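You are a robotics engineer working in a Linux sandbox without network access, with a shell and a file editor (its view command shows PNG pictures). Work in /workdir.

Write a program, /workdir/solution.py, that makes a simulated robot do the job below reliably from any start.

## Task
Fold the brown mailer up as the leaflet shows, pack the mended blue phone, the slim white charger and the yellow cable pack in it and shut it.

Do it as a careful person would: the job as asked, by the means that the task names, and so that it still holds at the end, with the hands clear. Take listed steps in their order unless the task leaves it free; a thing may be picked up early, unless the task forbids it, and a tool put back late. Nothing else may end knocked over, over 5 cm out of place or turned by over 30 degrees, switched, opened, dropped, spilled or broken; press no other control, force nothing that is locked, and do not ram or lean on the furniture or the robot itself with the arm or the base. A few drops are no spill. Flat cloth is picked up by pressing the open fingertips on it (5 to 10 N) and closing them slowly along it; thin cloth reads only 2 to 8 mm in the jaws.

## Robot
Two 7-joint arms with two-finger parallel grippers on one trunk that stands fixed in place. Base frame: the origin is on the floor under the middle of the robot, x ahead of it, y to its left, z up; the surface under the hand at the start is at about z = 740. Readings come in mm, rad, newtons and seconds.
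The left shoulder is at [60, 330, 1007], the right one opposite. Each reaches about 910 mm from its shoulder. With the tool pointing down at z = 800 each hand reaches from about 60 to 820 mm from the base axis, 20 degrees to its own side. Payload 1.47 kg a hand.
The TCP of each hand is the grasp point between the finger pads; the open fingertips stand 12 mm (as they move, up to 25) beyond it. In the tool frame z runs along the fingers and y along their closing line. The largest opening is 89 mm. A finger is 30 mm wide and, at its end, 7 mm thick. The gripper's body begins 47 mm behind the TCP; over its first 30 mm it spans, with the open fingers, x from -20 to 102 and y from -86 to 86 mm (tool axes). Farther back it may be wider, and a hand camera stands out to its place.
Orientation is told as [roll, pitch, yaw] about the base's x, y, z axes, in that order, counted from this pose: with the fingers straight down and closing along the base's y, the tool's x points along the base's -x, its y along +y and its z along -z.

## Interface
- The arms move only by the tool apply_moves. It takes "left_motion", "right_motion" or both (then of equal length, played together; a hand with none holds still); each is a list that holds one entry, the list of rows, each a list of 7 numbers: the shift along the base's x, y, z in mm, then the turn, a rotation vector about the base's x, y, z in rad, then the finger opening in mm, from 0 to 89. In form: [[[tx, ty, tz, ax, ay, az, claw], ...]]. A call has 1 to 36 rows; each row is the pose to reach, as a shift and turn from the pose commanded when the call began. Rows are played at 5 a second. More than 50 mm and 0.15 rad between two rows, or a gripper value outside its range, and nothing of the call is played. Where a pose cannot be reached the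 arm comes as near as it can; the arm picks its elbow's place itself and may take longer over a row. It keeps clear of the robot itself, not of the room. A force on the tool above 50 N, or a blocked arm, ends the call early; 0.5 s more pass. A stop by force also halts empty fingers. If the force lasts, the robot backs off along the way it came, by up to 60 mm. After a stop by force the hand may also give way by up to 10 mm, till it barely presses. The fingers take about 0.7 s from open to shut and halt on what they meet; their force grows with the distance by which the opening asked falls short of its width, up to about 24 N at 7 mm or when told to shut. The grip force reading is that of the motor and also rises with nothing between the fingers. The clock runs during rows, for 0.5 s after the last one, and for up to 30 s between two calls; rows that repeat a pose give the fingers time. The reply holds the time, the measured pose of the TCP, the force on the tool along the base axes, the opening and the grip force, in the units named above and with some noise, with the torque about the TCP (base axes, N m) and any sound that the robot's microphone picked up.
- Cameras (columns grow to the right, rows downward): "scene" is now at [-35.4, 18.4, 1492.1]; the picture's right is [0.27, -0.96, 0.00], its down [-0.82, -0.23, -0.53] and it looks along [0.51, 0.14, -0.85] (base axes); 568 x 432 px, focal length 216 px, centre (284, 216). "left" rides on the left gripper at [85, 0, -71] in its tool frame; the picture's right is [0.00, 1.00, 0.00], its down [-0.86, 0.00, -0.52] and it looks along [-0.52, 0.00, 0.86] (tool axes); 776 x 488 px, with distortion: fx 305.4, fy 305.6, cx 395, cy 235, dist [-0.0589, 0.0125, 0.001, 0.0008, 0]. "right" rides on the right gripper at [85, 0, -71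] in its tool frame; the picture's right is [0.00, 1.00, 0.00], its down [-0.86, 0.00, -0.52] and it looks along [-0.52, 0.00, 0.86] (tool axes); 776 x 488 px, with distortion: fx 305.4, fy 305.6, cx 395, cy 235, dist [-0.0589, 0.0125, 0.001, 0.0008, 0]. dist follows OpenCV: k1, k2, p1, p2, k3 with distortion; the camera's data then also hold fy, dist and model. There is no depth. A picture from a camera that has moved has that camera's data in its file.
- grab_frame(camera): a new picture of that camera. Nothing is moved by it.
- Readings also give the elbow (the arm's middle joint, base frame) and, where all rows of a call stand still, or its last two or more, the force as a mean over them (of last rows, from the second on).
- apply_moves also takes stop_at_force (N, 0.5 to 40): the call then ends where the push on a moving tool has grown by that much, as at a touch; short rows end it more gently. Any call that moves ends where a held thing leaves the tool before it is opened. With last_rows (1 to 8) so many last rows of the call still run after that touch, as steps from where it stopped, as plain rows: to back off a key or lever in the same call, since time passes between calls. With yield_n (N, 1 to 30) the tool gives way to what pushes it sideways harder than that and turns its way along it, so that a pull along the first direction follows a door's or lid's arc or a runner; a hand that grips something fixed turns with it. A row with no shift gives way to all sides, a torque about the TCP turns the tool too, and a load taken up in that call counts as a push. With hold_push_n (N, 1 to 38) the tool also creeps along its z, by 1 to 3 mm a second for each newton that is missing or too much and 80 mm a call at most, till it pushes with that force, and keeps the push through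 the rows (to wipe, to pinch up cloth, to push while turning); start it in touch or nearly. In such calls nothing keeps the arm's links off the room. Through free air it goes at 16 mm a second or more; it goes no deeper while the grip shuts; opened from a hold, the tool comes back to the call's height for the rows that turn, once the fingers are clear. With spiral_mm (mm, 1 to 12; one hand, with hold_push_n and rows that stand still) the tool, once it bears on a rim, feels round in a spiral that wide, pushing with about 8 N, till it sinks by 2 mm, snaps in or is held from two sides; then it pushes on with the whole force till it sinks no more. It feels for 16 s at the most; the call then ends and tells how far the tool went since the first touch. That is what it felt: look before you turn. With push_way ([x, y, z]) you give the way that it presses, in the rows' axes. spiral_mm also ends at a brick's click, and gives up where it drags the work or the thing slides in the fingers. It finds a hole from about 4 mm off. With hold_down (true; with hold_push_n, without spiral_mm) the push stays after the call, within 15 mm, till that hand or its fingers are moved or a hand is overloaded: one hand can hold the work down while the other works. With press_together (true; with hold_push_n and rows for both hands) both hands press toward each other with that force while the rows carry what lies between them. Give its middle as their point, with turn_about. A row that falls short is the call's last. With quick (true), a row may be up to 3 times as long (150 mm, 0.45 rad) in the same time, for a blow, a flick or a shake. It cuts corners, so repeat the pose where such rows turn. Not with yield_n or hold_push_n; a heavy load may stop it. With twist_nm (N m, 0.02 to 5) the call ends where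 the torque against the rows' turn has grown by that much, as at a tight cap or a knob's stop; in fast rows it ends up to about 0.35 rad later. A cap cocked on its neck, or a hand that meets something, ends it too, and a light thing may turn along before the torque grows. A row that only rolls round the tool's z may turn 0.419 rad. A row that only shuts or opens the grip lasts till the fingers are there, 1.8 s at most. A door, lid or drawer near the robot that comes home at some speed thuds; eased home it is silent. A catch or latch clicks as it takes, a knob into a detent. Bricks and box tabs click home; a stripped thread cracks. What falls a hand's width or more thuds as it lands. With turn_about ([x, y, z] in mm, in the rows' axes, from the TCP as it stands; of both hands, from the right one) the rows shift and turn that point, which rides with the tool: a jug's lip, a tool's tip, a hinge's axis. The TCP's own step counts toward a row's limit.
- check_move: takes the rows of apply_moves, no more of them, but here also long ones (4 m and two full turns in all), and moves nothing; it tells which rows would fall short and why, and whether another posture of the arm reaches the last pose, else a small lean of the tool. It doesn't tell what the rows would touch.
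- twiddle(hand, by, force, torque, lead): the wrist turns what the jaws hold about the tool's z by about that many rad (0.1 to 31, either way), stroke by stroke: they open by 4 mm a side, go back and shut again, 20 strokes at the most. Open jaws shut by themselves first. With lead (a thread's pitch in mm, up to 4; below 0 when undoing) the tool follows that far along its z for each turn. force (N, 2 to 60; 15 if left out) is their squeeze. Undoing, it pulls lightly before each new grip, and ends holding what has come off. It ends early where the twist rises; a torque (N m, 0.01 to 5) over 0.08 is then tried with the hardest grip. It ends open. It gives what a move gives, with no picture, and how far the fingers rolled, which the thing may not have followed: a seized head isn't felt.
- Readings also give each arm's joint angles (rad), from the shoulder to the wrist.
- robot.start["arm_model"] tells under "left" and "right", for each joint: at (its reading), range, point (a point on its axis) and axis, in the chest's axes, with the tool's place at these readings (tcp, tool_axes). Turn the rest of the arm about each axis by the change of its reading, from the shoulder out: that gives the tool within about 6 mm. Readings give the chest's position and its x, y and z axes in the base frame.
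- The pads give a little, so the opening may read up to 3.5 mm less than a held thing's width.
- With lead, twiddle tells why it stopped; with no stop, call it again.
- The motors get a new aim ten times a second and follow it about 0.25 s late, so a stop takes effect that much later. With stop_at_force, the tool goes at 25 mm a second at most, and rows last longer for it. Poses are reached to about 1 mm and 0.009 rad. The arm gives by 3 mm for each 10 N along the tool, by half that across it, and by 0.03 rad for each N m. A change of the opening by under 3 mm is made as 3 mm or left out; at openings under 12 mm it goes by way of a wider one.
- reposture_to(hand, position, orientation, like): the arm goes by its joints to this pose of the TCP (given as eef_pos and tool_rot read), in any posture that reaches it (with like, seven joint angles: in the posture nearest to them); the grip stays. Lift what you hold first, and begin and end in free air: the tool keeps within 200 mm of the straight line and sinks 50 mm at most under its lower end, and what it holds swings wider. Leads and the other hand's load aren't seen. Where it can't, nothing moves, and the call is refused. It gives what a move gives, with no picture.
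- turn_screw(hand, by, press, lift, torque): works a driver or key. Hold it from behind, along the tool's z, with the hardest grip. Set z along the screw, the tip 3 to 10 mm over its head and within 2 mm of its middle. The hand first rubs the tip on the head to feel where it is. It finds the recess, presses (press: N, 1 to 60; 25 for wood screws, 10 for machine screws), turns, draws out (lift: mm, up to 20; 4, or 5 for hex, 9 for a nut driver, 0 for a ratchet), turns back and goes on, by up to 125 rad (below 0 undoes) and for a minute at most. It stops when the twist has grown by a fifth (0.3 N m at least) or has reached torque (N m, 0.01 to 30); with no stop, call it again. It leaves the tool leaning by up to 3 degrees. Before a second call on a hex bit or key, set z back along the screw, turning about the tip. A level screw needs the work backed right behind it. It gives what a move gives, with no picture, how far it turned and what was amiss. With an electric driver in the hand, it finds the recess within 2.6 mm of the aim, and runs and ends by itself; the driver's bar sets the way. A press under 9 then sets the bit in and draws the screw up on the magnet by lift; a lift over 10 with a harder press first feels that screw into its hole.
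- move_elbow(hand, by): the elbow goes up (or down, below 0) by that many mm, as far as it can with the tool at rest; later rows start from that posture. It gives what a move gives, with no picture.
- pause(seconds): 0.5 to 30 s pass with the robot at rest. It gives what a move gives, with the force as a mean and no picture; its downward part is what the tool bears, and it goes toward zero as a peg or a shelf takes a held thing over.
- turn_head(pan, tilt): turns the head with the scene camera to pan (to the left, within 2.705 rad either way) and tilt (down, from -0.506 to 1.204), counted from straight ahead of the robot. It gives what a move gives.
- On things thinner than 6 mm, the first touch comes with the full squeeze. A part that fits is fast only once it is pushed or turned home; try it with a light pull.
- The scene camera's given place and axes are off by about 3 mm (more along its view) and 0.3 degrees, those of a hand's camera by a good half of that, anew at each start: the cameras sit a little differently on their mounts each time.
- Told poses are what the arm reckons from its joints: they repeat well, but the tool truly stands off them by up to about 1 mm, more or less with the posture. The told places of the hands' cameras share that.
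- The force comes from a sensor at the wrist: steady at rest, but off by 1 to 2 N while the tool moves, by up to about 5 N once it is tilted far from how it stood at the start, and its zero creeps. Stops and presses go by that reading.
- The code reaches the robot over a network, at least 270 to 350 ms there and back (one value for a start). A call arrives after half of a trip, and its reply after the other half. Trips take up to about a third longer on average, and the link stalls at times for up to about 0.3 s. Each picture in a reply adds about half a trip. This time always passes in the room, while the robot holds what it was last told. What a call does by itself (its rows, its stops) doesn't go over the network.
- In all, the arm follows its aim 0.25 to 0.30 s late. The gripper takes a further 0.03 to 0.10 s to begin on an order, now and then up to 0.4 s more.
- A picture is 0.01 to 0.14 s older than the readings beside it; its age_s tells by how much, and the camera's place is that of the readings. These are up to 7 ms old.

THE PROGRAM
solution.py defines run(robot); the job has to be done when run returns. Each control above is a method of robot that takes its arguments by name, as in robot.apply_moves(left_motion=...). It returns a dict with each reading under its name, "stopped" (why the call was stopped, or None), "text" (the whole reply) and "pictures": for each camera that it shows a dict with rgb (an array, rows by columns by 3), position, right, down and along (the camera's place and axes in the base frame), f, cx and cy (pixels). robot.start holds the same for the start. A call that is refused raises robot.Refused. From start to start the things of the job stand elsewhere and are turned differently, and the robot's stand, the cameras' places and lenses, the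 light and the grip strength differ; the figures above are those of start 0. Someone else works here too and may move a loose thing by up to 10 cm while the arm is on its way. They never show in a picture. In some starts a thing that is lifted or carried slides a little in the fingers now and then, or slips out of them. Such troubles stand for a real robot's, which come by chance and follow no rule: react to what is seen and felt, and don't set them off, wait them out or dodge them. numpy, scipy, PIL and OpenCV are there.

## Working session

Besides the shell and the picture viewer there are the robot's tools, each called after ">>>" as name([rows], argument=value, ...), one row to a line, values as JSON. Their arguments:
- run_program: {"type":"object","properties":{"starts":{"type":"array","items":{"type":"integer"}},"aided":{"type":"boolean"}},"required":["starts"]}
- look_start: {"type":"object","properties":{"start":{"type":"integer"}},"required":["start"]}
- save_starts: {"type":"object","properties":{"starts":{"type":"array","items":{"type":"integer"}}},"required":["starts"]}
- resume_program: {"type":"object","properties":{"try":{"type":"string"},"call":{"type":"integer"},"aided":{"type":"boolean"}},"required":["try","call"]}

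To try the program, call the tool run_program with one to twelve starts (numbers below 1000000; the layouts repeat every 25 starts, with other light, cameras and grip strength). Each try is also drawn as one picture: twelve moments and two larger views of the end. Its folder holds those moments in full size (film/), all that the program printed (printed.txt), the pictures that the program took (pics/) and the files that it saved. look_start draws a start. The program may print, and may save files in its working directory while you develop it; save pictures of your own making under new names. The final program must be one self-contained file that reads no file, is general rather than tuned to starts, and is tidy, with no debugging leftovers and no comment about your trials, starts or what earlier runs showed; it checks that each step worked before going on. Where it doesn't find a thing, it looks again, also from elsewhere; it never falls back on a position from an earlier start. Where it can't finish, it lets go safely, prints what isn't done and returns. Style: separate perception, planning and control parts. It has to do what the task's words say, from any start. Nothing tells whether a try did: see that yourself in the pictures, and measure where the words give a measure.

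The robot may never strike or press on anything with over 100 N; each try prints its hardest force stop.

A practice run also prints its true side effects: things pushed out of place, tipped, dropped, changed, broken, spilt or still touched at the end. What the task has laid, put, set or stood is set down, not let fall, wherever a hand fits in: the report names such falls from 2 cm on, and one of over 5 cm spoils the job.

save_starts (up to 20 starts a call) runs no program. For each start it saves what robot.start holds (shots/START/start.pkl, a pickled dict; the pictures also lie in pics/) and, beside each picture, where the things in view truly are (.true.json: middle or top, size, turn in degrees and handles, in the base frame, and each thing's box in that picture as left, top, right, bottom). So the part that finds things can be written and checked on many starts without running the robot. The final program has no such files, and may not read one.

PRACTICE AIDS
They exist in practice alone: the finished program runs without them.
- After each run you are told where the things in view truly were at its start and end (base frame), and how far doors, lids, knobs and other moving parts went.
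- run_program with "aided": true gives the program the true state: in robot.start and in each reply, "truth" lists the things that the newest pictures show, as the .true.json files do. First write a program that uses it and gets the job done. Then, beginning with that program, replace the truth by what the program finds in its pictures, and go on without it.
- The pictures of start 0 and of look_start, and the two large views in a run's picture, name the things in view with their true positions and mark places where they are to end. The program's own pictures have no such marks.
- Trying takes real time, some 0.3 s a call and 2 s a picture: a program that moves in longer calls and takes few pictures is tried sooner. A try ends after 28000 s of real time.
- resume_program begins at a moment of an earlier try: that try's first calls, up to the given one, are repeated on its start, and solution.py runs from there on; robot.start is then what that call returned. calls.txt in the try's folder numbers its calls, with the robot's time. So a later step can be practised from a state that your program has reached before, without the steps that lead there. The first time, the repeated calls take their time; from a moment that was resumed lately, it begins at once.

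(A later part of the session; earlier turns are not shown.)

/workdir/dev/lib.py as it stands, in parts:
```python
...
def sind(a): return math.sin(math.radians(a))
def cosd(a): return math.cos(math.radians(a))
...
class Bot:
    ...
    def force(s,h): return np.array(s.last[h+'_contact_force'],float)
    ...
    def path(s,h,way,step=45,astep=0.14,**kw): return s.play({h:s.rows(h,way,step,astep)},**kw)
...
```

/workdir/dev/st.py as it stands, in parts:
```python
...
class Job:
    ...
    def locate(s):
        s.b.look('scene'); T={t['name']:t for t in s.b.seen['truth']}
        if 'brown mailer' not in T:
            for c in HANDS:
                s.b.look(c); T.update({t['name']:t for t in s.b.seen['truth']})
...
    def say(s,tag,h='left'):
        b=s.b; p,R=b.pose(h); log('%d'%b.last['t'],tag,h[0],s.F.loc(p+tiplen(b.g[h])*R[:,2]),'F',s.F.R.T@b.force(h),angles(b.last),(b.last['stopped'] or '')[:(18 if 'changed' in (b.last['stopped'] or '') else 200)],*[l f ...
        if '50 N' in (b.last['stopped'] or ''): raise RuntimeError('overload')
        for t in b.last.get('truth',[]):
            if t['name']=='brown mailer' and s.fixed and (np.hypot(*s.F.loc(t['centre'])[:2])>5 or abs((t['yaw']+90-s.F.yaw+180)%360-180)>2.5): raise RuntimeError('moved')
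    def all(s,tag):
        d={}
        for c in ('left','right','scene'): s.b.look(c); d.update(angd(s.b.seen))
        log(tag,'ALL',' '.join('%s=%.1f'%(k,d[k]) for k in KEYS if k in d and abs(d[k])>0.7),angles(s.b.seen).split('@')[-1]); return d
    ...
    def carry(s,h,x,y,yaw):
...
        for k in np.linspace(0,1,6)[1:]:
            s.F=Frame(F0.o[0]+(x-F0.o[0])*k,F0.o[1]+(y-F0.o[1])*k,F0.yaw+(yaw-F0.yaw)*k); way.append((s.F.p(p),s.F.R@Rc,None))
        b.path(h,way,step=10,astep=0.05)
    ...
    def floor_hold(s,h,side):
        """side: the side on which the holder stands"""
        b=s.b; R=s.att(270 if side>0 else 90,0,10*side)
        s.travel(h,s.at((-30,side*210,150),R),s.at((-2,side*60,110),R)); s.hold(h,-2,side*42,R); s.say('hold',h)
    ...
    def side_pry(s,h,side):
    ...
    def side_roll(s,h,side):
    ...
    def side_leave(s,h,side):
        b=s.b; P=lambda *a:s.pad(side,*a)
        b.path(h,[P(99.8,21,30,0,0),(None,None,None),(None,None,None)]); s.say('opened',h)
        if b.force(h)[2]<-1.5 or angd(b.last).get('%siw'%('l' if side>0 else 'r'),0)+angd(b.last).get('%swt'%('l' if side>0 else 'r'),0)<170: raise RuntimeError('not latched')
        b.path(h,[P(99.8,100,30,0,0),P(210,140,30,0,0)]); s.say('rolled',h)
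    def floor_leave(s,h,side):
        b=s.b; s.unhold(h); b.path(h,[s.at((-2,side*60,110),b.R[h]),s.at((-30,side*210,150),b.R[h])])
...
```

```bash
cd /workdir; cat dev/st.py; cat dev/x.py
```

```text
LOG=open('log.txt','w')
def log(*a): print(*a,file=LOG,flush=True)
U,Vv,W=V(1,0,0),V(0,1,0),V(0,0,1)
def unit(a): a=np.array(a,float); return a/np.linalg.norm(a)
class Job:
    fixed=True
    def __init__(s,robot,start=0):
        model=None if 'arm_model' in robot.start else pickle.load(open('/workdir/shots/%d/start.pkl'%start,'rb'))
        s.b=b=Bot(robot,model); s.locate()
        for h in HANDS:
            if np.linalg.norm(b.force(h))>8: b.p[h],b.R[h]=b.loaded(h,b.p[h],b.R[h],b.force(h),b.p[h]+20*b.R[h][:,2])
    def locate(s):
        s.b.look('scene'); T={t['name']:t for t in s.b.seen['truth']}
        if 'brown mailer' not in T:
            for c in HANDS:
                s.b.look(c); T.update({t['name']:t for t in s.b.seen['truth']})
        m=T['brown mailer']; s.F=Frame(m['centre'][0]+.0,m['centre'][1]+.0,(m['yaw']+90+180)%360-180); s.T=T; s.fixed=True
    def say(s,tag,h='left'):
        b=s.b; p,R=b.pose(h); log('%d'%b.last['t'],tag,h[0],s.F.loc(p+tiplen(b.g[h])*R[:,2]),'F',s.F.R.T@b.force(h),angles(b.last),(b.last['stopped'] or '')[:(18 if 'changed' in (b.last['stopped'] or '') else 200)],*[l for l in extra(b.last) if 'stop' not in l])
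        if '50 N' in (b.last['stopped'] or ''): raise RuntimeError('overload')
        for t in b.last.get('truth',[]):
            if t['name']=='brown mailer' and s.fixed and (np.hypot(*s.F.loc(t['centre'])[:2])>5 or abs((t['yaw']+90-s.F.yaw+180)%360-180)>2.5): raise RuntimeError('moved')
    def all(s,tag):
        d={}
        for c in ('left','right','scene'): s.b.look(c); d.update(angd(s.b.seen))
        log(tag,'ALL',' '.join('%s=%.1f'%(k,d[k]) for k in KEYS if k in d and abs(d[k])>0.7),angles(s.b.seen).split('@')[-1]); return d
    def att(s,yaw,lu=0,lv=0):
        """tool attitude: yaw in the mailer frame, top leaning toward +u and +v"""
        a=math.hypot(lu,lv)
        T=rod(unit([-lv,lu,0]),math.radians(a)) if a>1e-6 else np.eye(3)
        return s.F.R@T@Rz(yaw)@R0
    def at(s,pt,R,g=0,x=0,y=0): return s.F.p(pt)-R@V(x,y,tiplen(g)),R,g
    def against(s,pt,n,R,g=0):
        n=unit(n); m=R.T@s.F.R@n
        return s.at(np.array(pt,float)+n*(15*abs(m[0])+(g/2+7)*abs(m[1])),R,g)
    def shift(s,h,d,**kw): return s.b.go(h,s.b.p[h]+s.F.R@np.array(d,float),**kw)
    def hold(s,h,u,v,R,force=30,w=3,g=0):
        b=s.b
        b.path(h,[s.against((u,v,w+30),W,R,g),s.against((u,v,w+3),W,R,g)+(12,)])
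        b.path(h,[s.against((u,v,w-4),W,R,g)],stop_at_force=3,step=0.8)
        b.go(h,*b.loaded(h,b.p[h],R,V(0,0,force),s.F.p(u,v,w)),step=3)
        b.path(h,[(None,None,None)]*3,hold_push_n=force,push_way=[0,0,-1],hold_down=True)
    def unhold(s,h):
        b=s.b; p,R=b.pose(h); b.path(h,[(p,None,None,4),(p+V(0,0,12),None,None,6)])
    def turn(s,h,p,R,g=None):
        b=s.b; top=V(*b.p[h][:2],max(b.p[h][2],1060))
        b.go(h,top,g=g); b.rep(h,V(p[0],p[1],max(p[2],1060)),R); b.go(h,p)
    def follow(s,h,edge,way,force,stops,push=3.5):
        b=s.b
        b.path(h,[(None,None,None)]*8,hold_push_n=force(stops[0]),push_way=list(s.F.R@way(stops[0]))); s.say('edge',h)
        if -b.force(h)@s.F.R@way(stops[0])<0.5*force(stops[0]): raise RuntimeError('no edge')
        for a0,a1 in zip(stops,stops[1:]):
            p=b.p[h]; n=max(3,int(np.linalg.norm(edge(a1)-edge(a0))/push))
            b.path(h,[(p+s.F.R@(edge(a)-edge(a0)),None,None) for a in np.linspace(a0,a1,n+1)[1:]],hold_push_n=force(a0),push_way=list(s.F.R@way((a0+a1)/2))); s.say('follow %d'%a1,h)
    def pry(s,h,edge,R,g,finger,way,force,stops,push=3.5,free=True):
        b=s.b; out=-unit(way(0))
        def pose(pt): return s.at(pt,R,g,*finger)
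        e=edge(0)+10*out
        b.path(h,[pose(e+W*25),pose(e+W*3)+(12,)]); b.path(h,[pose(e-W*4)],stop_at_force=3,step=0.7); s.say('table',h)
        b.go(h,b.p[h]-W*2.5); s.say('pressed',h)
        z=s.F.loc(b.pose(h)[0]+R@V(*finger,tiplen(g)))[2]
        pt=edge(0)*V(1,1,0)+3*out+W*z; p=pose(pt)[0]; o=s.F.R@out
        d=b.loaded(h,p,R,o*force(0)+W*1.5,s.F.p(pt))[0]-p
        b.go(h,p+W*min(d[2],-0.5),step=2)
        s.follow(h,edge,way,force,stops,push)
        if free: s.shift(h,out*25+W*8,step=8); s.say('free',h)
    def lift(s,h,edge,R,g,finger,way,force,stops,below=8,push=4):
        b=s.b; out=-unit(way(0)*V(1,1,0))
        def pose(pt): return s.at(pt,R,g,*finger)
        e=edge(stops[0])-W*below
        b.path(h,[pose(e+out*12+W*40),pose(e+out*12)+(20,),pose(e+out*2)+(4,)])
        s.follow(h,edge,way,force,stops,push)
    def behind(s,o,d,a,L,r,R,g=0,pad=None):
        """pose of a finger that leans on a flap at angle a from outside, its tip at radius r"""
        Rl=s.F.R.T@R; t=tiplen(g); side=np.sign(Rl[:,1]@d); x=0
        if pad is not None: x=pad; prof=[(side*g/2,0),(side*g/2,-38)]
        else: prof=[(-side*7,0),(-side*7.01,-8.4),(-side*13,-8.5),(-side*13,-40)]
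        P=np.array([Rl@V(x,y,z) for y,z in prof]); P=P-P[0]; ds,dw=P@d,P[:,2]
        h=1.5+r*sind(a)-1.5*cosd(a); top=1.5+L*sind(a)-1.5*cosd(a)
        need=[(h+w-1.5)/math.tan(math.radians(a))+1.5/sind(a)-e for e,w in zip(ds,dw) if h+w<=top]
        need.append(L*cosd(a)+1.5*sind(a)-np.interp(top-h,np.maximum.accumulate(dw),ds) if a<100 else -999)
        return s.at(o+d*max(need)+W*h,R,g,x,prof[0][0])
    def swing(s,h,p,R,g=None):
        """way to a pose, rolling the way the wrist allows"""
        b=s.b; sh=b.chain[h].pt[0]
        def split(p,R):
            z=R[:,2]; ax=np.cross(-W,z); n=np.linalg.norm(ax); t=ax/max(n,1e-9)*math.atan2(n,-z[2])
            M=Rot.from_rotvec(-t).as_matrix()@R@R0.T
            return t,math.atan2(M[1,0],M[0,0])
        (t0,y0),(t1,y1)=split(b.p[h],b.R[h]),split(p,R); d=(y1-y0+np.pi)%(2*np.pi)-np.pi
        best=None
        for dy in (d,d-np.sign(d)*2*np.pi):
            n=int(max(abs(dy),np.linalg.norm(t1-t0))/0.26)+1
            way=[(b.p[h]+(p-b.p[h])*k/n,Rot.from_rotvec(t0+(t1-t0)*k/n).as_matrix()@Rz(math.degrees(y0+dy*k/n))@R0,g) for k in range(1,n+1)]
            q=b.last[h+'_joint angles']; q7=q[6]; worst=0
            for pp,RR,_ in way:
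                q,e=b.chain[h].ik(pp,RR,q,wrap=True); q7+=(q[6]-q7+np.pi)%(2*np.pi)-np.pi
            if best is None or abs(q7)<best[0]: best=(abs(q7),way)
        if best[0]>2.9: print('wrist near limit',h,best[0])
        return best[1]
    def travel(s,h,pose,*more):
        s.b.path(h,s.swing(h,*pose)+list(more))
    def back_wall1(s):
        b=s.b; P,H='left','right'; g=80
        RH=s.att(0,-15,-42); RP=s.att(289,3.8,1.3); RL=s.att(272,7)
        b.play({P:b.rows(P,s.swing(P,*s.at((150,110,140),RP,g))),H:b.rows(H,s.swing(H,*s.at((-35,-120,110),RH)))})
        s.hold(H,-35,-55,RH); s.say('hold',H)
        def edge(a): r=173.5-min(a,22)*0.06; return V(61.5+r*cosd(a)+1.5*sind(a),103,1.5+r*sind(a)-1.5*cosd(a))
        s.pry(P,edge,RP,g,(-15,g/2),lambda a:unit([-cosd(a),-0.33,-sind(a)]),lambda a:7-min(a,25)*0.06,(0,12,24,35,46))
        s.lift(P,edge,RL,g,(-15,g/2),lambda a:unit([-cosd(a*0.8),-0.2,-sind(a*0.8)]),lambda a:5-a*0.04,(8,21,34,47),below=11)
        o=V(61.5,103,0)
        b.path(P,[s.behind(o,U,a,173,158,RL,g,-15) for a in range(56,121,8)],step=10); s.say(120)
        b.path(P,[s.behind(o,U,a,173,158,RL,g,-15) for a in range(110,44,-8)]+[s.at((120,160,190),RL,g)],step=25); s.say('rest')
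        s.unhold(H)
    def carry(s,h,x,y,yaw):
        s.fixed=False; b=s.b; F0=s.F; p,Rc=F0.loc(b.p[h]),F0.R.T@b.R[h]; way=[]
        for k in np.linspace(0,1,6)[1:]:
            s.F=Frame(F0.o[0]+(x-F0.o[0])*k,F0.o[1]+(y-F0.o[1])*k,F0.yaw+(yaw-F0.yaw)*k); way.append((s.F.p(p),s.F.R@Rc,None))
        b.path(h,way,step=10,astep=0.05)
    def square(s,x,y,yaw):
        b=s.b; P='left'; R=s.att(270,3)
        s.unhold('right'); b.go('right',*s.at((-80,-260,200),b.R['right']))
        b.path(P,[s.at((74,170,262),R,80),s.at((74,0,262),R,80),s.at((72,0,225),R,80)+(20,),s.at((72,0,215),R,0)+(99,)]+[(None,None,None)]*2); s.say('grip')
        s.carry(P,x,y,yaw); s.say('carried'); R=b.R[P]
        b.go(P,g=70); b.path(P,[s.at((74,0,265),R,70),s.at((-60,40,265),R,70)]); s.locate(); s.say('squared')
    def force_fold(s,h,d,force=16):
        b=s.b
        b.path(h,[(None,None,None)]*16,hold_push_n=force,push_way=list(s.F.R@(-d*0.5-W*0.87))); s.say('press',h)
        b.wait(8); s.say('held',h)
    def back_wall2(s):
        b=s.b; P='left'; R=s.att(270,10); RH=s.att(0,0,-20)
        b.path('right',[s.at((-35,-130,70),b.R['right']),s.at((0,-200,50),RH)]); s.hold('right',0,-200,RH); s.say('hold','right')
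        o=lambda v:V(61.5,v,0)
        p=s.behind(o(120),U,40,171,150,R)
        b.path(P,[s.at((190,160,150),R,0),p]); s.say('behind')
        b.path(P,[s.behind(o(120),U,a,171,150,R) for a in range(48,129,8)],step=12); s.say(128)
        b.path(P,[s.behind(o(70),U,127,240,115,R),s.behind(o(20),U,125,240,75,R),s.behind(o(-30),U,125,240,52,R)]+[s.behind(o(-30),U,a,240,52,R)+(2.5,) for a in (131,137)],step=15); s.say(137)
        s.force_fold(P,U)
        b.path(P,[s.behind(o(-30),U,a,240,52,R)+(4,) for a in (138,126)]+[s.behind(o(20),U,125,240,75,R),s.behind(o(70),U,125,240,115,R),s.behind(o(120),U,125,171,150,R)]+[s.behind(o(120),U,a,171,150,R) for a in range(117,68,-8)]+[s.at((110,200,170),R)],step=25); s.say('back wall')
    def front_wall(s,v=65):
        b=s.b; P='left'; g=60; RP=s.att(270,-6); R=s.att(270,-5)
        H='right'; RH=s.att(0,0,-30)
        b.path(P,[s.at((-105,v+20,150),RP,g)]); b.path(H,[s.at((12,-60,130),RH),s.at((12,0,60),RH)]); s.hold(H,12,0,RH); s.say('hold',H)
        def edge(a): return V(-61.5-65*cosd(a)-1.5*sind(a),v,1.5+65*sind(a)-1.5*cosd(a))
        s.pry(P,edge,RP,g,(0,-g/2),lambda a:unit([cosd(a),0,-sind(a)]),lambda a:9,(0,15,30,45),push=2.5)
        s.lift(P,edge,RP,g,(0,-g/2),lambda a:unit([cosd(a*0.8),0,-sind(a*0.8)]),lambda a:7,(16,35,54),below=10,push=2.5)
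        o=V(-61.5,v,0)
        b.path(P,[s.behind(o,-U,a,65,52,RP,g,0) for a in range(62,111,8)],step=5); s.say(110)
        b.path(P,[s.behind(o,-U,a,65,52,RP,g,0) for a in range(100,39,-15)]+[s.at((-115,v,75),RP,g),s.at((-125,v,85),R,0)],step=15); s.say('rest')
    def front_wall2(s,v=-40):
        b=s.b; P,H='left','right'; R=s.att(270,-5); RH=s.att(0,0,-30); o=V(-61.5,v,0)
        s.unhold(H); b.path(H,[s.at((12,-25,48),RH),s.at((12,-135,45),RH)]); s.hold(H,12,-135,RH,35); s.say('hold',H)
        b.path(P,[s.at((-135,v,75),R),s.behind(o,-U,35,65,52,R)+(20,)]+[s.behind(o,-U,a,65,52,R)+(6,) for a in range(47,132,12)]+[s.behind(o,-U,137,65,52,R)+(2.5,)]); s.say(137)
        s.force_fold(P,-U,18)
        b.path(P,[s.behind(o,-U,a,65,52,R) for a in range(140,69,-10)]+[s.at((-100,v,110),R),s.at((-100,130,110),R)+(45,)],step=10); s.say('front wall')
    def ears(s,h,side):
        b=s.b; R=s.att(0,0,50*side); w=20
        lead=-side*np.sign((s.F.R.T@R)[1,1])*7
        def tip(u,v,up=0): return s.at((u,side*v,w+5+up),R,0,0,lead)
        s.travel(h,tip(-110,215,70))
        for sg in (-1,1):
            b.path(h,[tip(sg*118,190,20),tip(sg*118,140)]+[tip(sg*u,v)+(7,) for u,v in ((78,146),(60,142),(44,134),(28,115),(16,101),(16,84),(26,68))]+[tip(sg*31,63)+(3,)]); s.say('ear',h)
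            b.wait(4); s.say('held',h)
            b.path(h,[tip(sg*u,v)+(12,) for u,v in ((24,70),(16,84),(16,125))]+[tip(sg*16,185,20)]); s.say('ear in',h)
    def floor_hold(s,h,side):
        """side: the side on which the holder stands"""
        b=s.b; R=s.att(270 if side>0 else 90,0,10*side)
        s.travel(h,s.at((-30,side*210,150),R),s.at((-2,side*60,110),R)); s.hold(h,-2,side*42,R); s.say('hold',h)
    def pad(s,side,v,w,g,lean,which=1,u=0):
        """pose with the tip of the outer (1) or inner (-1) pad, or their middle (0), at v,w"""
        R=s.att(0,0,lean*side)
        return s.at((u,side*v,w),R,g,0,which*side*g/2)
    def side_pry(s,h,side):
        b=s.b; d=Vv*side; g=50; R=s.att(0,0,4*side); y=side*g/2
        def edge(a): return d*(171.5+66*cosd(a)+1.5*sind(a))+W*(1.5+66*sind(a)-1.5*cosd(a))
        s.travel(h,s.at((0,side*215,70),R,g))
        s.pry(h,edge,R,g,(0,y),lambda a:-d*cosd(a)-W*sind(a),lambda a:7-a*0.04,(0,18,36,54),push=2.5)
        s.lift(h,edge,R,g,(0,y),lambda a:-d*cosd(a*0.8)-W*sind(a*0.8),lambda a:4,(16,36,56),below=11,push=3)
        P=lambda *a:s.pad(side,*a)
        b.path(h,[P(200,44,g,4),P(192,40,40,3),P(186,36,26,0)],step=4); s.say('upright',h)
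        b.path(h,[P(173.5,36,0,0,0)]+[(None,None,None)]*2,step=4); s.say('gripped',h); log(b.last[h+'_finger_gap'])
        def arc(a):
            lean=-max(0,a-50)*0.1; v,w=103.2+70.4*cosd(a+3.6),1.5+70.4*sind(a+3.6)
            return P(v+25.5*sind(lean),w+25.5*cosd(lean),0,lean,0)
        for seq in ((10,20,30),(40,50,60),(70,80,86)):
            b.path(h,[arc(a) for a in seq],step=6); s.say(seq[-1],h)
        b.wait(3); b.path(h,[arc(a) for a in (76,66,56)]+[(None,None,40),(None,None,None),P(150,150,40,10,0)],step=12); s.say('let go',h)
    def side_roll(s,h,side):
        b=s.b; P=lambda *a:s.pad(side,*a)
        b.path(h,[P(230,130,0,35),P(215,62,0,50)]); s.say('out',h)
        b.path(h,[P(170,80,0,50),P(135,92,0,50)],step=10); s.say('over',h)
        b.path(h,[P(128,96,50,48,-1),(None,None,None)],step=8); s.say('opened',h); b.look(h)
        def wall(a,r,g,lean,off=1.5): return P(103.2+r*cosd(a)+off*sind(a),1.5+r*sind(a)-off*cosd(a),g,lean)
        for seq in (((43,56,50,48),),((55,56,50,43),(66,56,48,37)),((78,56,46,30),(88,56,45,22)),((89,55,45,5),),((90,40,44,0),),((90,28,35,0),),((90,22,22,0),),((90,20,12,0),)):
            b.path(h,[wall(*q) for q in seq],step=5); s.say(seq[-1],h)
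        b.look(h)
        b.path(h,[P(99.8,21,0,0,0)]+[(None,None,None)]*3); s.say('pinched',h); log(b.last[h+'_finger_gap'])
        for k in range(3):
            if angd(b.last).get('%swt'%('l' if side>0 else 'r'),0)>84: break
            b.path(h,[(None,None,None)]*6,hold_push_n=15+10*k); s.say('pushed',h)
    def side_leave(s,h,side):
        b=s.b; P=lambda *a:s.pad(side,*a)
        b.path(h,[P(99.8,21,30,0,0),(None,None,None),(None,None,None)]); s.say('opened',h)
        if b.force(h)[2]<-1.5 or angd(b.last).get('%siw'%('l' if side>0 else 'r'),0)+angd(b.last).get('%swt'%('l' if side>0 else 'r'),0)<170: raise RuntimeError('not latched')
        b.path(h,[P(99.8,100,30,0,0),P(210,140,30,0,0)]); s.say('rolled',h)
    def floor_leave(s,h,side):
        b=s.b; s.unhold(h); b.path(h,[s.at((-2,side*60,110),b.R[h]),s.at((-30,side*210,150),b.R[h])])
    def nudge(s,h,side):
        b=s.b; R=s.att(0,0,50*side)
        def tip(u,v,w): return s.at((u,side*v,w),R)
        b.path(h,[tip(-115,170,70),tip(-115,88,52),tip(-95,88,52),tip(-75,88,52)+(5,)]); s.say('front nudged',h)
        b.path(h,[tip(-100,88,52)+(8,),tip(-100,175,100),tip(135,175,130),tip(135,118,130),tip(105,118,130),tip(66,118,130)+(6,)]); s.say('back nudged',h)
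        b.path(h,[tip(105,118,130)+(8,),tip(115,180,130),tip(0,200,110)]); s.say('nudged',h)
def run(robot):
    s=Job(robot); b=s.b; F=s.F; X=max(480,F.o[0]-80)
    s.back_wall1(); s.back_wall2(); s.square(X+8,290,4); s.front_wall(); s.front_wall2(); s.all('walls'); s.locate()
    s.ears('left',1)
    s.floor_hold('left',1); s.unhold('right'); b.go('right',*s.at((0,-200,100),b.R['right']))
    s.locate(); s.ears('right',-1); s.nudge('right',-1); s.all('nudged'); s.locate()
    s.side_pry('right',-1); s.side_roll('right',-1); s.all('right side')
    s.floor_leave('left',1); s.carry('right',480,175,-24); s.say('carried','right'); s.side_leave('right',-1); s.locate(); s.all('moved')
    s.floor_hold('right',-1); s.locate(); s.side_pry('left',1); s.side_roll('left',1); s.side_leave('left',1); s.floor_leave('right',-1); s.all('left side')
```

```bash
cd /workdir; ls runs | tail -5; ls runs/045_start0; cat runs/045_start0/calls.txt | tail -70 | cut -c1-150; ./lg 045_start0 60 200 | sed 's/[lr]lw=[0-9.]* //g' | tail -45
```

```text
043_start0
043_start21
044_start0
045_start0
045_start4
calls.txt
film
film.png
log.txt
pics
printed.txt
solution.py
59 157.1 s apply_moves
60 159.5 s apply_moves
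61 161.9 s apply_moves
62 164.4 s apply_moves
63 168.0 s apply_moves
64 172.5 s apply_moves
65 175.3 s apply_moves
66 177.8 s apply_moves
67 180.2 s apply_moves
68 183.0 s apply_moves
69 185.8 s apply_moves
70 187.3 s apply_moves
71 194.6 s apply_moves
72 198.6 s apply_moves
73 207.4 s pause
74 214.1 s apply_moves
75 214.4 s grab_frame
76 214.9 s grab_frame
77 215.4 s grab_frame
78 215.9 s grab_frame
79 220.7 s apply_moves
80 228.7 s apply_moves
81 233.6 s pause
82 236.2 s apply_moves
83 243.7 s apply_moves
84 248.5 s pause
85 251.2 s apply_moves
86 255.6 s apply_moves
87 258.3 s apply_moves
88 260.6 s apply_moves
89 262.4 s apply_moves
90 263.9 s apply_moves
91 266.9 s apply_moves
92 269.1 s apply_moves
93 269.5 s grab_frame
94 271.5 s apply_moves
95 278.9 s apply_moves
96 283.7 s pause
97 286.5 s apply_moves
98 294.8 s apply_moves
99 299.7 s pause
100 302.3 s apply_moves
101 305.6 s apply_moves
102 311.0 s apply_moves
103 314.6 s apply_moves
104 315.0 s grab_frame
105 315.5 s grab_frame
106 316.0 s grab_frame
107 316.4 s grab_frame
108 319.8 s apply_moves
109 322.0 s apply_moves
110 324.3 s apply_moves
111 325.4 s apply_moves
112 327.0 s apply_moves
113 329.5 s apply_moves
114 331.9 s apply_moves
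115 334.4 s apply_moves
116 336.8 s apply_moves
117 338.5 s apply_moves
118 340.5 s apply_moves
119 342.9 s apply_moves
120 345.2 s apply_moves
121 347.4 s apply_moves
122 349.5 s apply_moves
123 351.4 s apply_moves
124 353.8 s apply_moves
125 356.5 s apply_moves
126 358.9 s apply_moves
127 362.7 s pause
128 365.1 s apply_moves
314 nudged r [   0.5 -199.3  109.4] F [2.9 1.9 0.3] fw=88.1 bw=88.0 lfe=90.5 lbe=89.3 rwt=0.9 lid=1.0 @483,291,741 y3 t0 
nudged ALL fw=88.1 bw=88.0 lfe=90.5 lbe=89.3 rwt=0.9 lid=1.0 483,291,741 y3 t0
324 table r [   0.3 -223.     2.4] F [ 0.2  0.3 -0.2] fw=88.1 bw=88.0 lfe=90.5 rfe=89.7 lbe=89.3 rwt=0.9 lid=1.0 @484,291,741 y3 t0 stopped in row 7 (
325 pressed r [   0.7 -222.5    2.1] F [-0.9 -1.   4.7] fw=88.1 bw=88.0 lfe=90.5 rfe=89.7 lbe=89.3 rwt=0.9 lid=1.0 @484,291,741 y3 t0 
329 edge r [   0.7 -211.2    1.8] F [-2.1 -7.2  5. ] fw=88.1 bw=88.0 lfe=90.4 rfe=89.7 lbe=89.3 rbe=89.5 rwt=0.9 lid=1.0 @484,291,741 y3 t0 
331 follow 18 r [   0.7 -209.3   19.5] F [-0.6 -7.2  1.1] fw=88.1 bw=88.0 lfe=90.4 rfe=89.7 lbe=89.3 rbe=89.5 row=1.9 rwt=6.6 riw=6.5 lid=1.0 @484,291,741 y3 t0 
334 follow 36 r [   0.8 -199.7   39.8] F [-0.2 -5.9  1.9] fw=88.1 bw=88.0 lfe=90.4 rfe=89.7 lbe=89.3 rbe=89.5 rwt=20.0 riw=15.4 @484,292,741 y3 t0 
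336 follow 54 r [   0.7 -183.9   56. ] F [-0.9 -4.5  3.5] fw=88.1 bw=87.9 lfe=90.4 rfe=89.7 lbe=89.3 rbe=89.5 rwt=27.2 riw=28.9 @484,292,741 y3 t0 
338 free r [  -0.2 -206.8   63.3] F [-0.2  0.3 -0.2] fw=88.1 bw=87.9 lfe=90.4 rfe=89.7 lbe=89.3 rbe=89.5 rwt=8.1 riw=9.0 @484,292,741 y3 t0 
342 edge r [   0.8 -208.4    9.1] F [-1.3 -3.6  1.3] fw=88.1 bw=87.9 lfe=90.4 rfe=89.7 lbe=89.3 rbe=89.5 rwt=7.9 riw=8.9 lid=0.9 @484,292,741 y3 t0 
345 follow 36 r [   1.1 -199.3   29.3] F [-0.5 -2.7  0.6] fw=88.1 bw=87.9 lfe=90.4 rfe=89.7 lbe=89.3 rbe=89.5 rwt=17.6 riw=18.5 lid=0.9 @484,292,741 y3 t0 
347 follow 56 r [   1.6 -182.6   46.1] F [-0.  -2.4  1. ] fw=88.1 bw=87.9 lfe=90.4 rfe=89.7 lbe=89.3 rbe=89.5 rwt=27.6 riw=28.7 @484,292,741 y3 t0 
349 upright r [   0.3 -173.7   36.1] F [ 0.1 -1.8  1.2] fw=88.1 bw=87.9 lfe=90.4 rfe=89.7 lbe=89.3 rbe=89.5 row=5.6 rwt=38.1 riw=33.4 @484,292,741 y3 t0 
351 gripped r [  -0.4 -171.6   37. ] F [1.1 2.6 0.4] fw=88.1 bw=87.9 lfe=90.4 rfe=89.7 lbe=89.3 rbe=89.5 row=7.7 rwt=42.8 riw=38.5 @484,292,741 y3 t0 
2.7
353 30 r [  -0.4 -160.3   65.2] F [ 0.9  3.  -3.2] fw=88.1 bw=87.9 lfe=90.4 rfe=89.7 lbe=89.3 rbe=89.5 row=33.9 rwt=27.8 riw=27.7 @484,292,741 y3 t0 
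356 60 r [  -0.2 -133.8   89.2] F [-0.6  1.8 -7. ] fw=88.1 bw=87.9 lfe=90.4 rfe=89.7 lbe=89.3 rbe=89.5 row=62.3 rwt=14.8 riw=13.1 @484,291,742 y3 t0 
358 86 r [  -0.2 -102.8   96.9] F [ 0.2 -1.7 -6.9] fw=88.1 bw=87.8 lfe=90.4 rfe=89.7 lbe=89.3 rbe=89.5 low=1.2 row=87.2 rwt=6.2 @484,291,743 y3 t1 
365 let go r [   0.4 -136.2   90.2] F [0.2 0.1 0. ] fw=88.0 bw=87.6 lfe=90.4 rfe=89.6 lbe=89.3 rbe=89.5 row=51.6 rwt=17.6 riw=12.2 @483,292,741 y3 t0 stopped in row 7 (left hand): the force on
```

View /workdir/start0/pics/000_scene.png

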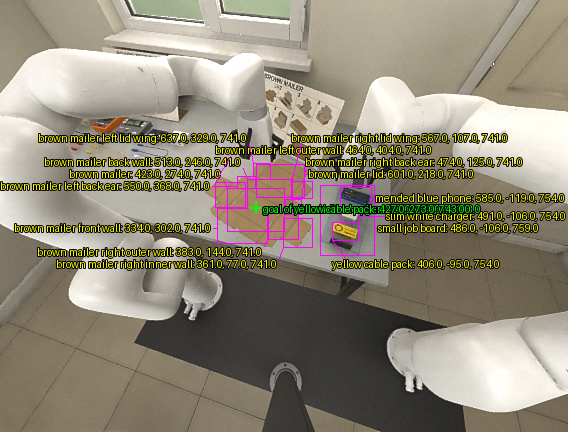

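View /workdir/runs/045_start0/film.png

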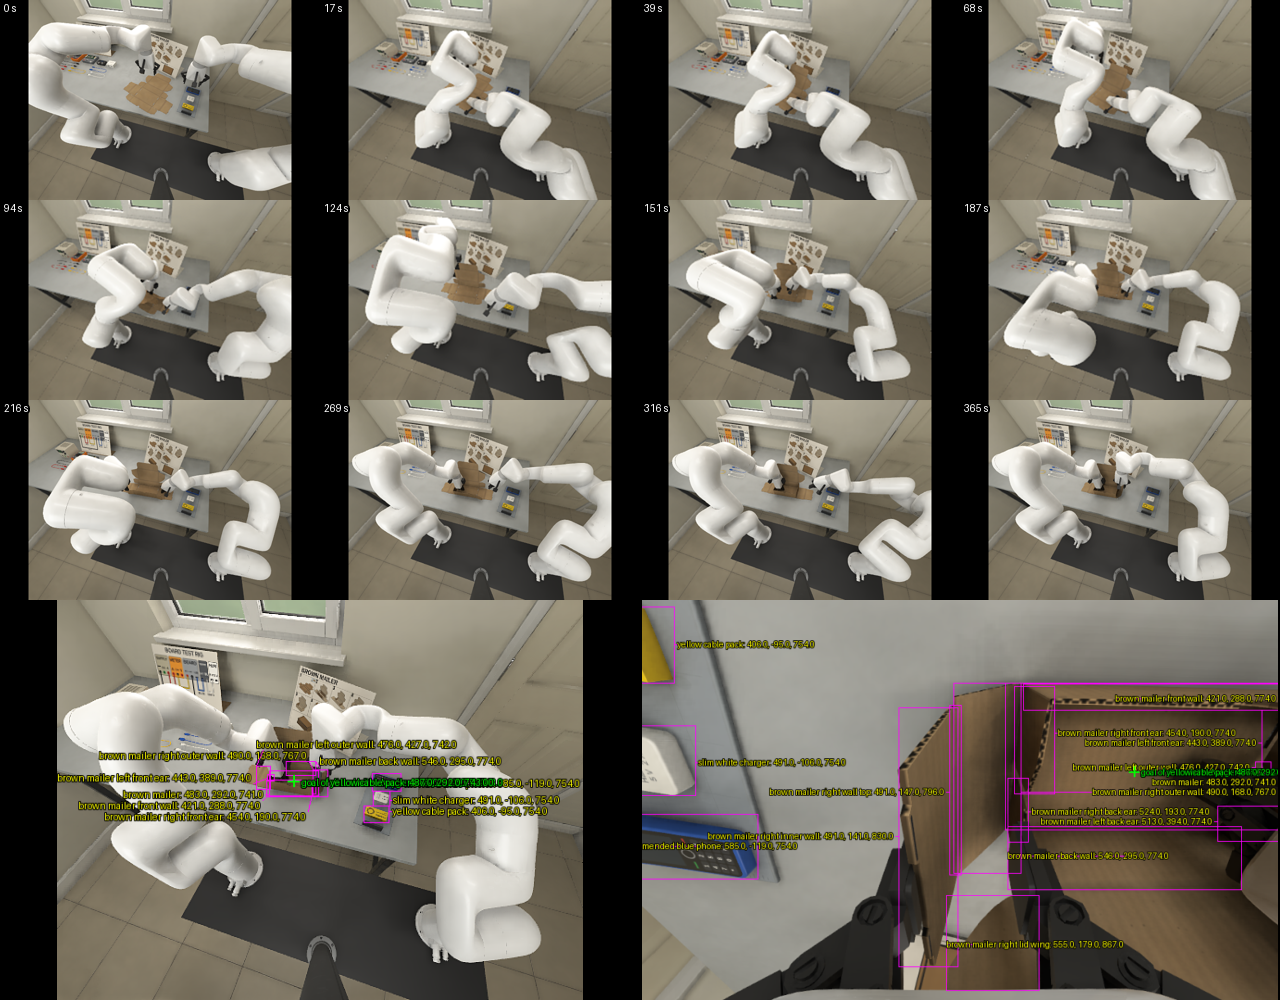

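```bash
cd /workdir; cat runs/045_start0/printed.txt | tail -20; ./lg 045_start0 1 400 | tail -2; ./lg 040_start0 1 200 | sed 's/[lr]lw=[0-9.]* //g' | tail -32; ./lg 043_start0 1 200 | sed 's/[lr]lw=[0-9.]* //g' | tail -22
```

```text
!! 365.1 ol passed its limit at 50 N (the readings are from after the stop); the commanded pose is now the measured one
Traceback (most recent call last):
  File "solution.py", line 363, in run
    s.side_pry('right',-1); s.side_roll('right',-1); s.all('right side')
    ~~~~~~~~~~^^^^^^^^^^^^
  File "solution.py", line 330, in side_pry
    b.wait(3); b.path(h,[arc(a) for a in (76,66,56)]+[(None,None,40),(None,None,None),P(150,150,40,10,0)],step=12); s.say('let go',h)
                                                                                                                    ~~~~~^^^^^^^^^^^^
  File "solution.py", line 163, in say
    if '50 N' in (b.last['stopped'] or ''): raise RuntimeError('overload')
                                            ^^^^^^^^^^^^^^^^^^^^^^^^^^^^^^
RuntimeError: overload
358 86 r [  -0.2 -102.8   96.9] F [ 0.2 -1.7 -6.9] fw=88.1 bw=87.8 lfe=90.4 rfe=89.7 lbe=89.3 rbe=89.5 low=1.2 row=87.2 rwt=6.2 rlw=1.3 @484,291,743 y3 t1 
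365 let go r [   0.4 -136.2   90.2] F [0.2 0.1 0. ] fw=88.0 bw=87.6 lfe=90.4 rfe=89.6 lbe=89.3 rbe=89.5 row=51.6 rwt=17.6 riw=12.2 rlw=1.3 @483,292,741 y3 t0 stopped in row 7 (left hand): the force on the tool passed its limit at 50 N (the readings are from after the stop); the commanded pose is now the measured one
303 follow 42 r [   0.6 -196.1   45.6] F [ 0.2 -5.4  2. ] fw=74.8 bw=80.4 lfe=90.5 rfe=88.3 lbe=86.8 rbe=88.8 rwt=22.8 riw=18.0 @468,288,741 y11 t0 
306 upright r [   0.6 -172.8   39.6] F [-0.  -0.6  0.1] fw=74.8 bw=80.3 lfe=90.5 rfe=88.3 lbe=86.8 rbe=88.8 rwt=14.9 riw=70.5 @469,288,741 y11 t0 
308 gripped r [   1.5 -174.7   37.8] F [-2.7 -3.9  6.7] fw=74.8 bw=80.3 lfe=90.5 rfe=88.3 lbe=86.8 rbe=88.8 rwt=14.3 riw=76.5 @469,288,741 y11 t0 
3.2
311 30 r [   1.4 -166.4   67.4] F [-1.5 -6.6  1.2] fw=74.8 bw=80.3 lfe=90.5 rfe=88.3 lbe=86.8 rbe=88.8 row=24.5 rwt=14.8 riw=52.4 @469,288,741 y11 t0 
313 60 r [   1.3 -136.9   97.6] F [-3.4 -7.3  8.3] fw=74.8 bw=80.3 lfe=90.5 rfe=88.3 lbe=86.8 rbe=88.8 row=58.3 rwt=10.4 riw=26.1 @469,288,741 y11 t0 
316 86 r [   1.2 -100.2  107. ] F [ 0.1 -1.9 10.4] fw=74.8 bw=80.3 lfe=90.5 rfe=88.3 lbe=86.8 rbe=88.8 row=86.1 rwt=6.1 riw=9.4 @469,288,741 y11 t0 
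323 let go r [  -0.2 -159.2  150.3] F [0.4 0.3 0. ] fw=74.8 bw=80.3 lfe=90.5 lbe=86.8 rwt=10.1 riw=28.3 @469,288,741 y11 t0 
326 out r [   1.1 -215.    61.7] F [2.5 1.2 0.3] fw=74.8 bw=80.3 lfe=90.5 lbe=86.8 row=46.1 rwt=10.1 riw=28.3 @469,288,741 y11 t0 
329 over r [   0.7 -135.    92.1] F [2.5 0.9 0.5] fw=74.8 bw=80.3 lfe=90.5 rfe=88.3 lbe=86.8 rbe=88.8 row=58.6 rwt=10.1 riw=36.8 @469,288,741 y11 t0 
330 opened r [   0.6 -145.1   77.8] F [2.2 0.8 0.4] fw=74.8 bw=80.3 lfe=90.5 rfe=88.3 lbe=86.8 rbe=88.8 row=61.0 rwt=10.8 riw=39.3 @469,288,741 y11 t0 
333 (43, 56, 50, 48) r [   0.6 -128.4   58.1] F [3.4 0.5 2.6] fw=74.8 bw=80.3 lfe=90.5 rfe=88.3 lbe=86.8 rbe=88.8 row=60.8 rwt=19.6 riw=75.0 @469,288,741 y11 t0 
[] 50.0
335 (66, 56, 48, 37) r [   1.2 -108.6   67.7] F [2.4 0.3 1.6] fw=74.8 bw=80.3 lfe=90.5 rfe=88.3 lbe=86.8 rbe=88.8 row=78.7 rwt=17.4 riw=64.7 @469,288,741 y11 t0 
[] 46.8
338 (88, 56, 45, 22) r [  1.1 -85.6  66.8] F [0.4 0.3 1.6] fw=74.8 bw=80.3 lfe=90.5 rfe=91.7 lbe=86.8 rbe=90.9 row=90.5 rwt=19.0 riw=67.2 @469,288,741 y11 t0 
[] 46.8
339 (89, 55, 45, 5) r [  0.1 -83.   59.2] F [-0.5 -0.   1.7] fw=74.8 bw=80.3 lfe=90.5 rfe=91.6 lbe=86.8 rbe=89.9 row=90.3 rwt=22.7 riw=83.7 @469,288,741 y11 t0 
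[] 46.8
341 (90, 40, 44, 0) r [ -0.4 -82.6  41.6] F [-0.6  0.2  1.1] fw=74.8 bw=80.3 lfe=90.5 rfe=90.8 lbe=86.8 rbe=89.6 row=89.9 rwt=22.6 riw=105.9 @469,288,741 y11 t0 
[] 44.0
342 (90, 28, 35, 0) r [  0.4 -85.5  39. ] F [-4.6 -2.5 13.2] fw=75.0 bw=80.3 lfe=90.5 rfe=89.7 lbe=86.8 rbe=89.5 row=89.7 rwt=21.9 riw=112.7 @469,288,741 y11 t0 
[] 38.8
343 (90, 22, 22, 0) r [  0.5 -86.6  37.3] F [-1.5  5.4 15.6] fw=75.3 bw=80.3 lfe=90.5 rfe=89.4 lbe=86.8 rbe=89.5 row=89.6 rwt=23.6 riw=113.6 @469,288,741 y11 t0 
[] 36.7
345 (90, 20, 12, 0) r [  0.7 -87.2  36.4] F [ 0.6 11.5 14.5] fw=75.8 bw=80.3 lfe=90.5 rfe=89.4 lbe=86.8 rbe=89.5 row=89.5 rwt=25.5 riw=113.9 @469,288,741 y11 t0 
[] 35.5
347 pinched r [  0.5 -88.4  35.1] F [ 1.  12.1 12.9] fw=76.5 bw=80.3 lfe=90.5 rfe=89.4 lbe=86.8 rbe=89.5 row=89.5 rwt=28.7 riw=114.2 @469,288,741 y11 t0 
[] 33.7
349 opened r [  0.5 -89.4  33.5] F [ 2.  10.7 10.9] fw=77.4 bw=80.3 lfe=90.5 rfe=89.4 lbe=86.8 rbe=89.4 row=89.4 rwt=32.2 riw=113.6 @469,288,741 y11 t0 
351 rolled r [  0.  -96.6  55. ] F [1.1 2.5 1.2] fw=77.7 bw=80.3 lfe=90.4 rfe=89.1 lbe=86.8 rbe=89.2 row=88.5 rwt=23.3 riw=109.0 @469,287,741 y11 t0 stopped in row 1 (
right side ALL fw=77.7 bw=80.3 lfe=90.4 rfe=89.1 lbe=86.8 rbe=89.2 row=88.4 rwt=23.3 riw=109.0 469,287,741 y11 t0
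['stops so far: 1, the hardest at 50 N'] 45.2
364 (89, 55, 45, 5) r [ -2.8 -79.6  61.2] F [1.  0.7 4.7] fw=81.7 bw=87.5 lfe=90.6 rfe=89.9 lbe=86.9 rbe=89.9 row=90.3 rwt=43.7 riw=61.2 @472,303,741 y11 t0 
['stops so far: 1, the hardest at 50 N'] 46.1
366 (90, 40, 44, 0) r [ -3.1 -78.3  45.1] F [0.7 2.4 4.6] fw=81.9 bw=87.5 lfe=90.6 rfe=89.0 lbe=86.9 rbe=89.6 row=87.5 rwt=71.5 riw=63.5 @472,303,741 y11 t0 
['stops so far: 1, the hardest at 50 N'] 46.8
368 (90, 28, 35, 0) r [ -3.8 -83.3  31.4] F [-0.3  2.3  2.6] fw=82.2 bw=87.2 lfe=90.6 rfe=89.3 lbe=86.8 rbe=89.5 row=89.0 rwt=69.6 riw=94.5 @472,299,741 y12 t0 
['stops so far: 1, the hardest at 50 N'] 37.2
369 (90, 22, 22, 0) r [ -3.1 -91.   24. ] F [-0.5  2.2  1.6] fw=82.3 bw=87.0 lfe=90.6 rfe=89.4 lbe=86.8 rbe=89.5 row=89.4 rwt=68.7 riw=102.7 @472,299,741 y11 t0 
['stops so far: 1, the hardest at 50 N'] 21.9
370 (90, 20, 12, 0) r [ -2.8 -96.2  21.7] F [-0.1  3.2  1.7] fw=82.5 bw=86.9 lfe=90.5 rfe=90.1 lbe=86.8 rbe=89.6 row=90.0 rwt=69.1 riw=110.4 @473,295,741 y12 t0 
['stops so far: 1, the hardest at 50 N'] 12.8
372 pinched r [ -2.5 -97.5  21.8] F [-0.   2.5  3.1] fw=82.9 bw=86.9 lfe=90.4 rfe=89.6 lbe=86.7 rbe=89.6 row=90.0 rwt=67.9 riw=112.1 @473,293,741 y12 t0 
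['stops so far: 1, the hardest at 50 N'] 9.2
right side ALL fw=82.9 bw=86.9 lfe=90.4 rfe=89.6 lbe=86.7 row=90.0 rwt=67.9 riw=112.1 lid=0.9 473,292,742 y12 t0
382 carried r [ -3.1 -99.3  21.6] F [-0.4  1.7  2.3] fw=83.0 bw=86.8 lfe=90.4 rfe=89.7 lbe=86.7 row=90.1 rwt=67.1 riw=112.8 lid=0.9 tf=0.8 @480,176,742 y-24 t0 
384 opened r [  -3.7 -100.    20.5] F [-0.1  0.1 -0.1] fw=82.9 bw=86.1 lfe=90.4 rfe=89.3 lbe=86.7 row=88.6 rwt=57.8 riw=98.6 lid=0.8 tf=0.8 @475,167,741 y-24 t0 
386 rolled r [  -0.7 -210.1  139.6] F [-0.1  0.3 -0.5] fw=80.0 bw=80.0 lfe=90.2 rfe=89.1 lbe=86.5 row=87.8 rwt=48.2 riw=91.3 lid=-1.6 tf=0.8 @365,78,833 y-12 t72 
moved ALL fw=80.0 bw=80.0 rfe=89.1 lbe=86.5 low=2.0 liw=0.9 row=87.8 rwt=48.2 riw=91.2 lid=-1.6 tf=0.8 365,79,833 y-12 t72
405 hold r [ -3.5 -33.1  66.1] F [-2.8  5.6 28.2] fw=91.5 rfe=90.0 low=-41.4 liw=-1.1 row=90.4 rwt=30.1 lid=1.2 tf=0.8 @257,-48,806 y95 t92 
416 table l [ 15.6 203.   72. ] F [-0.1  0.2  0. ] fw=91.5 bw=91.1 lfe=90.0 rfe=90.0 lbe=86.2 low=-41.4 liw=-1.1 row=90.4 rwt=28.6 lid=1.6 rlw=-1.2 @257,-49,807 y95 t93 
417 pressed l [ 16.  202.5  69.2] F [ 0.2  0.3 -0.2] fw=91.5 bw=91.1 lfe=89.9 rfe=90.0 lbe=86.2 low=-41.4 liw=-1.1 row=90.4 rwt=28.5 lid=1.6 rlw=-1.2 @257,-49,807 y95 t93 
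420 edge l [ 15.7 180.3  69.7] F [ 0.   0.1 -0.1] fw=91.5 bw=91.1 lfe=89.9 rfe=90.0 lbe=86.2 low=-41.4 liw=-1.1 row=90.4 rwt=28.0 lid=1.8 rlw=-1.3 @257,-49,807 y95 t93 
```

```bash
cd /workdir; python3 - <<'E'
import re
s=open('dev/st.py').read()
s=s.replace("""        def arc(a):
            lean=-max(0,a-50)*0.1; v,w=103.2+70.4*cosd(a+3.6),1.5+70.4*sind(a+3.6)
            return P(v+25.5*sind(lean),w+25.5*cosd(lean),0,lean,0)
        for seq in ((10,20,30),(40,50,60),(70,80,86)):
            b.path(h,[arc(a) for a in seq],step=6); s.say(seq[-1],h)
""","""        ext=21.0
        def arc(a):
            lean=-max(0,a-50)*0.1; v,w=103.2+70.4*cosd(a+3.6),1.5+70.4*sind(a+3.6)
            return P(v+ext*sind(lean),w+ext*cosd(lean),0,lean,0)
        for seq in ((10,20,30),(40,50,60),(70,80,86)):
            b.path(h,[arc(a) for a in seq],step=6); s.say(seq[-1],h)
            if seq[-1]>50: ext+=np.clip((b.force(h)[2]-2)*0.4,-3,3)
""")
open('dev/st.py','w').write(s)
E
cat > dev/x.py <<'E'
def run(robot):
    s=Job(robot); b=s.b; b.g={'left':0,'right':0}
    s.side_pry('right',-1); s.side_roll('right',-1); s.all('right side')
    s.floor_leave('left',1); s.carry('right',480,175,-24); s.say('carried','right'); s.side_leave('right',-1); s.locate(); s.all('moved')
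    s.floor_hold('right',-1); s.locate(); s.side_pry('left',1); s.side_roll('left',1); s.side_leave('left',1); s.floor_leave('right',-1); s.all('left side')
E
./mk
```

```text
(no output)
```

>>> resume_program(try="045_start0", call=103, aided=true)

```text
start 0: the program crashed; ended at 508 s after 94 calls; force stops 0; side effects: mailer is still touched; mailer right inner is still touched; mailer left side is still touched; mailer left inner is still touched; picture: runs/046_start0/film.png
truly, at the start (base frame, mm): brown mailer middle [423.0, 274.0, 741.0], turned -108.0 degrees; mended blue phone middle [585.0, -119.0, 754.0], turned 172.0 degrees; brown mailer inside top [427.0, 273.0, 743.0], turned -108.0 degrees; slim white charger middle [491.0, -106.0, 754.0], turned 172.0 degrees; yellow cable pack middle [406.0, -95.0, 754.0], turned 82.0 degrees; small job board middle [486.0, -106.0, 759.0], turned 82.0 degrees; brown mailer back wall middle [513.0, 246.0, 741.0], turned to -0.0 degrees (shut 90.0, open 0.0); brown mailer lid middle [601.0, 218.0, 741.0], turned to -0.0 degrees (shut 90.0, open 0.0); brown mailer right back ear middle [474.0, 125.0, 741.0], turned to 0.0 degrees (shut 90.0, open 0.0); brown mailer left back ear middle [550.0, 368.0, 741.0], turned to 0.0 degrees (shut 90.0, open 0.0); brown mailer right outer wall middle [383.0, 144.0, 741.0], turned to 0.0 degrees (shut 90.0, open 0.0); brown mailer left outer wall middle [464.0, 404.0, 741.0], turned to 0.0 degrees (shut 90.0, open 0.0); brown mailer front wall middle [334.0, 302.0, 741.0], turned to 0.0 degrees (shut 90.0, open 0.0); brown mailer right inner wall middle [361.0, 77.0, 741.0], turned to 0.0 degrees (shut 90.0, open 0.0); brown mailer right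 lid wing middle [567.0, 107.0, 741.0], turned to 0.0 degrees (shut 90.0, open 0.0); brown mailer left lid wing middle [637.0, 329.0, 741.0], turned to 0.0 degrees (shut 90.0, open 0.0)
truly, at the end (base frame, mm): brown mailer middle [481.0, 178.0, 741.0], turned -114.0 degrees; mended blue phone middle [585.0, -119.0, 754.0], turned 172.0 degrees; brown mailer inside top [484.0, 176.0, 743.0], turned -114.0 degrees; slim white charger middle [491.0, -106.0, 754.0], turned 172.0 degrees; yellow cable pack middle [406.0, -95.0, 754.0], turned 82.0 degrees; brown mailer left outer wall middle [523.0, 274.0, 774.0], turned to 85.9 degrees (shut 90.0, open 0.0); brown mailer left inner wall middle [514.0, 253.0, 793.0], turned to 122.8 degrees (shut 90.0, open 0.0); brown mailer left wall top middle [524.0, 276.0, 810.0], turned to 9.8 degrees (shut 90.0, open 0.0); brown mailer left back ear middle [553.0, 255.0, 774.0], turned to 89.1 degrees (shut 90.0, open 0.0); brown mailer right inner wall middle [448.0, 104.0, 784.0], turned to 75.5 degrees (shut 90.0, open 0.0); brown mailer left front ear middle [489.0, 283.0, 774.0], turned to 89.2 degrees (shut 90.0, open 0.0); brown mailer right outer wall middle [438.0, 81.0, 774.0], turned to 86.9 degrees (shut 90.0, open 0.0); brown mailer right wall top middle [439.0, 83.0, 808.0], turned to 68.6 degrees (shut 90.0, open 0.0); brown mailer front wall middle [423.0, 203.0, 774.0], turned to 87.9 degrees (shut 90.0, open 0.0); brown mailer back wall middle [538.0, 152.0, 774.0], turned to 87.6 degrees (shut 90.0, open 0.0); brown mailer lid middle [541.0, 151.0, 866.0], turned to 0.8 degrees (shut 90.0, open 0.0)
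truly, parts that move: brown mailer back wall turns from 90 (shut) to 0 (open) degrees: -0 at the start, -0 to 147.9 on the way, 87.6 at the end; brown mailer lid turns from 90 (shut) to 0 (open) degrees: -0 at the start, -1.8 to 14.4 on the way, 0.8 at the end; brown mailer right back ear turns from 90 (shut) to 0 (open) degrees: 0 at the start, -27.8 to 152.9 on the way, 89.5 at the end; brown mailer left back ear turns from 90 (shut) to 0 (open) degrees: 0 at the start, -27.8 to 153.8 on the way, 89.1 at the end; brown mailer right outer wall turns from 90 (shut) to 0 (open) degrees: 0 at the start, -0.2 to 90.4 on the way, 86.9 at the end; brown mailer left outer wall turns from 90 (shut) to 0 (open) degrees: 0 at the start, 0 to 90.4 on the way, 85.9 at the end; brown mailer front wall turns from 90 (shut) to 0 (open) degrees: 0 at the start, 0 to 147.4 on the way, 87.9 at the end; brown mailer right inner wall turns from 90 (shut) to 0 (open) degrees: 0 at the start, -3.8 to 96.2 on the way, 75.5 at the end
Traceback (most recent call last):
  File "solution.py", line 363, in run
    s.floor_hold('right',-1); s.locate(); s.side_pry('left',1); s.side_roll('left',1); s.side_leave('left',1); s.floor_leave('right',-1); s.all('left side')
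                                                                                       ~~~~~~~~~~~~^^^^^^^^^^
  File "solution.py", line 349, in side_leave
    if b.force(h)[2]<-1.5 or angd(b.last).get('%siw'%('l' if side>0 else 'r'),0)+angd(b.last).get('%swt'%('l' if side>0 else 'r'),0)<170: raise RuntimeError('not latched')
                                                                                                                                          ^^^^^^^^^^^^^^^^^^^^^^^^^^^^^^^^^
RuntimeError: not latched
```

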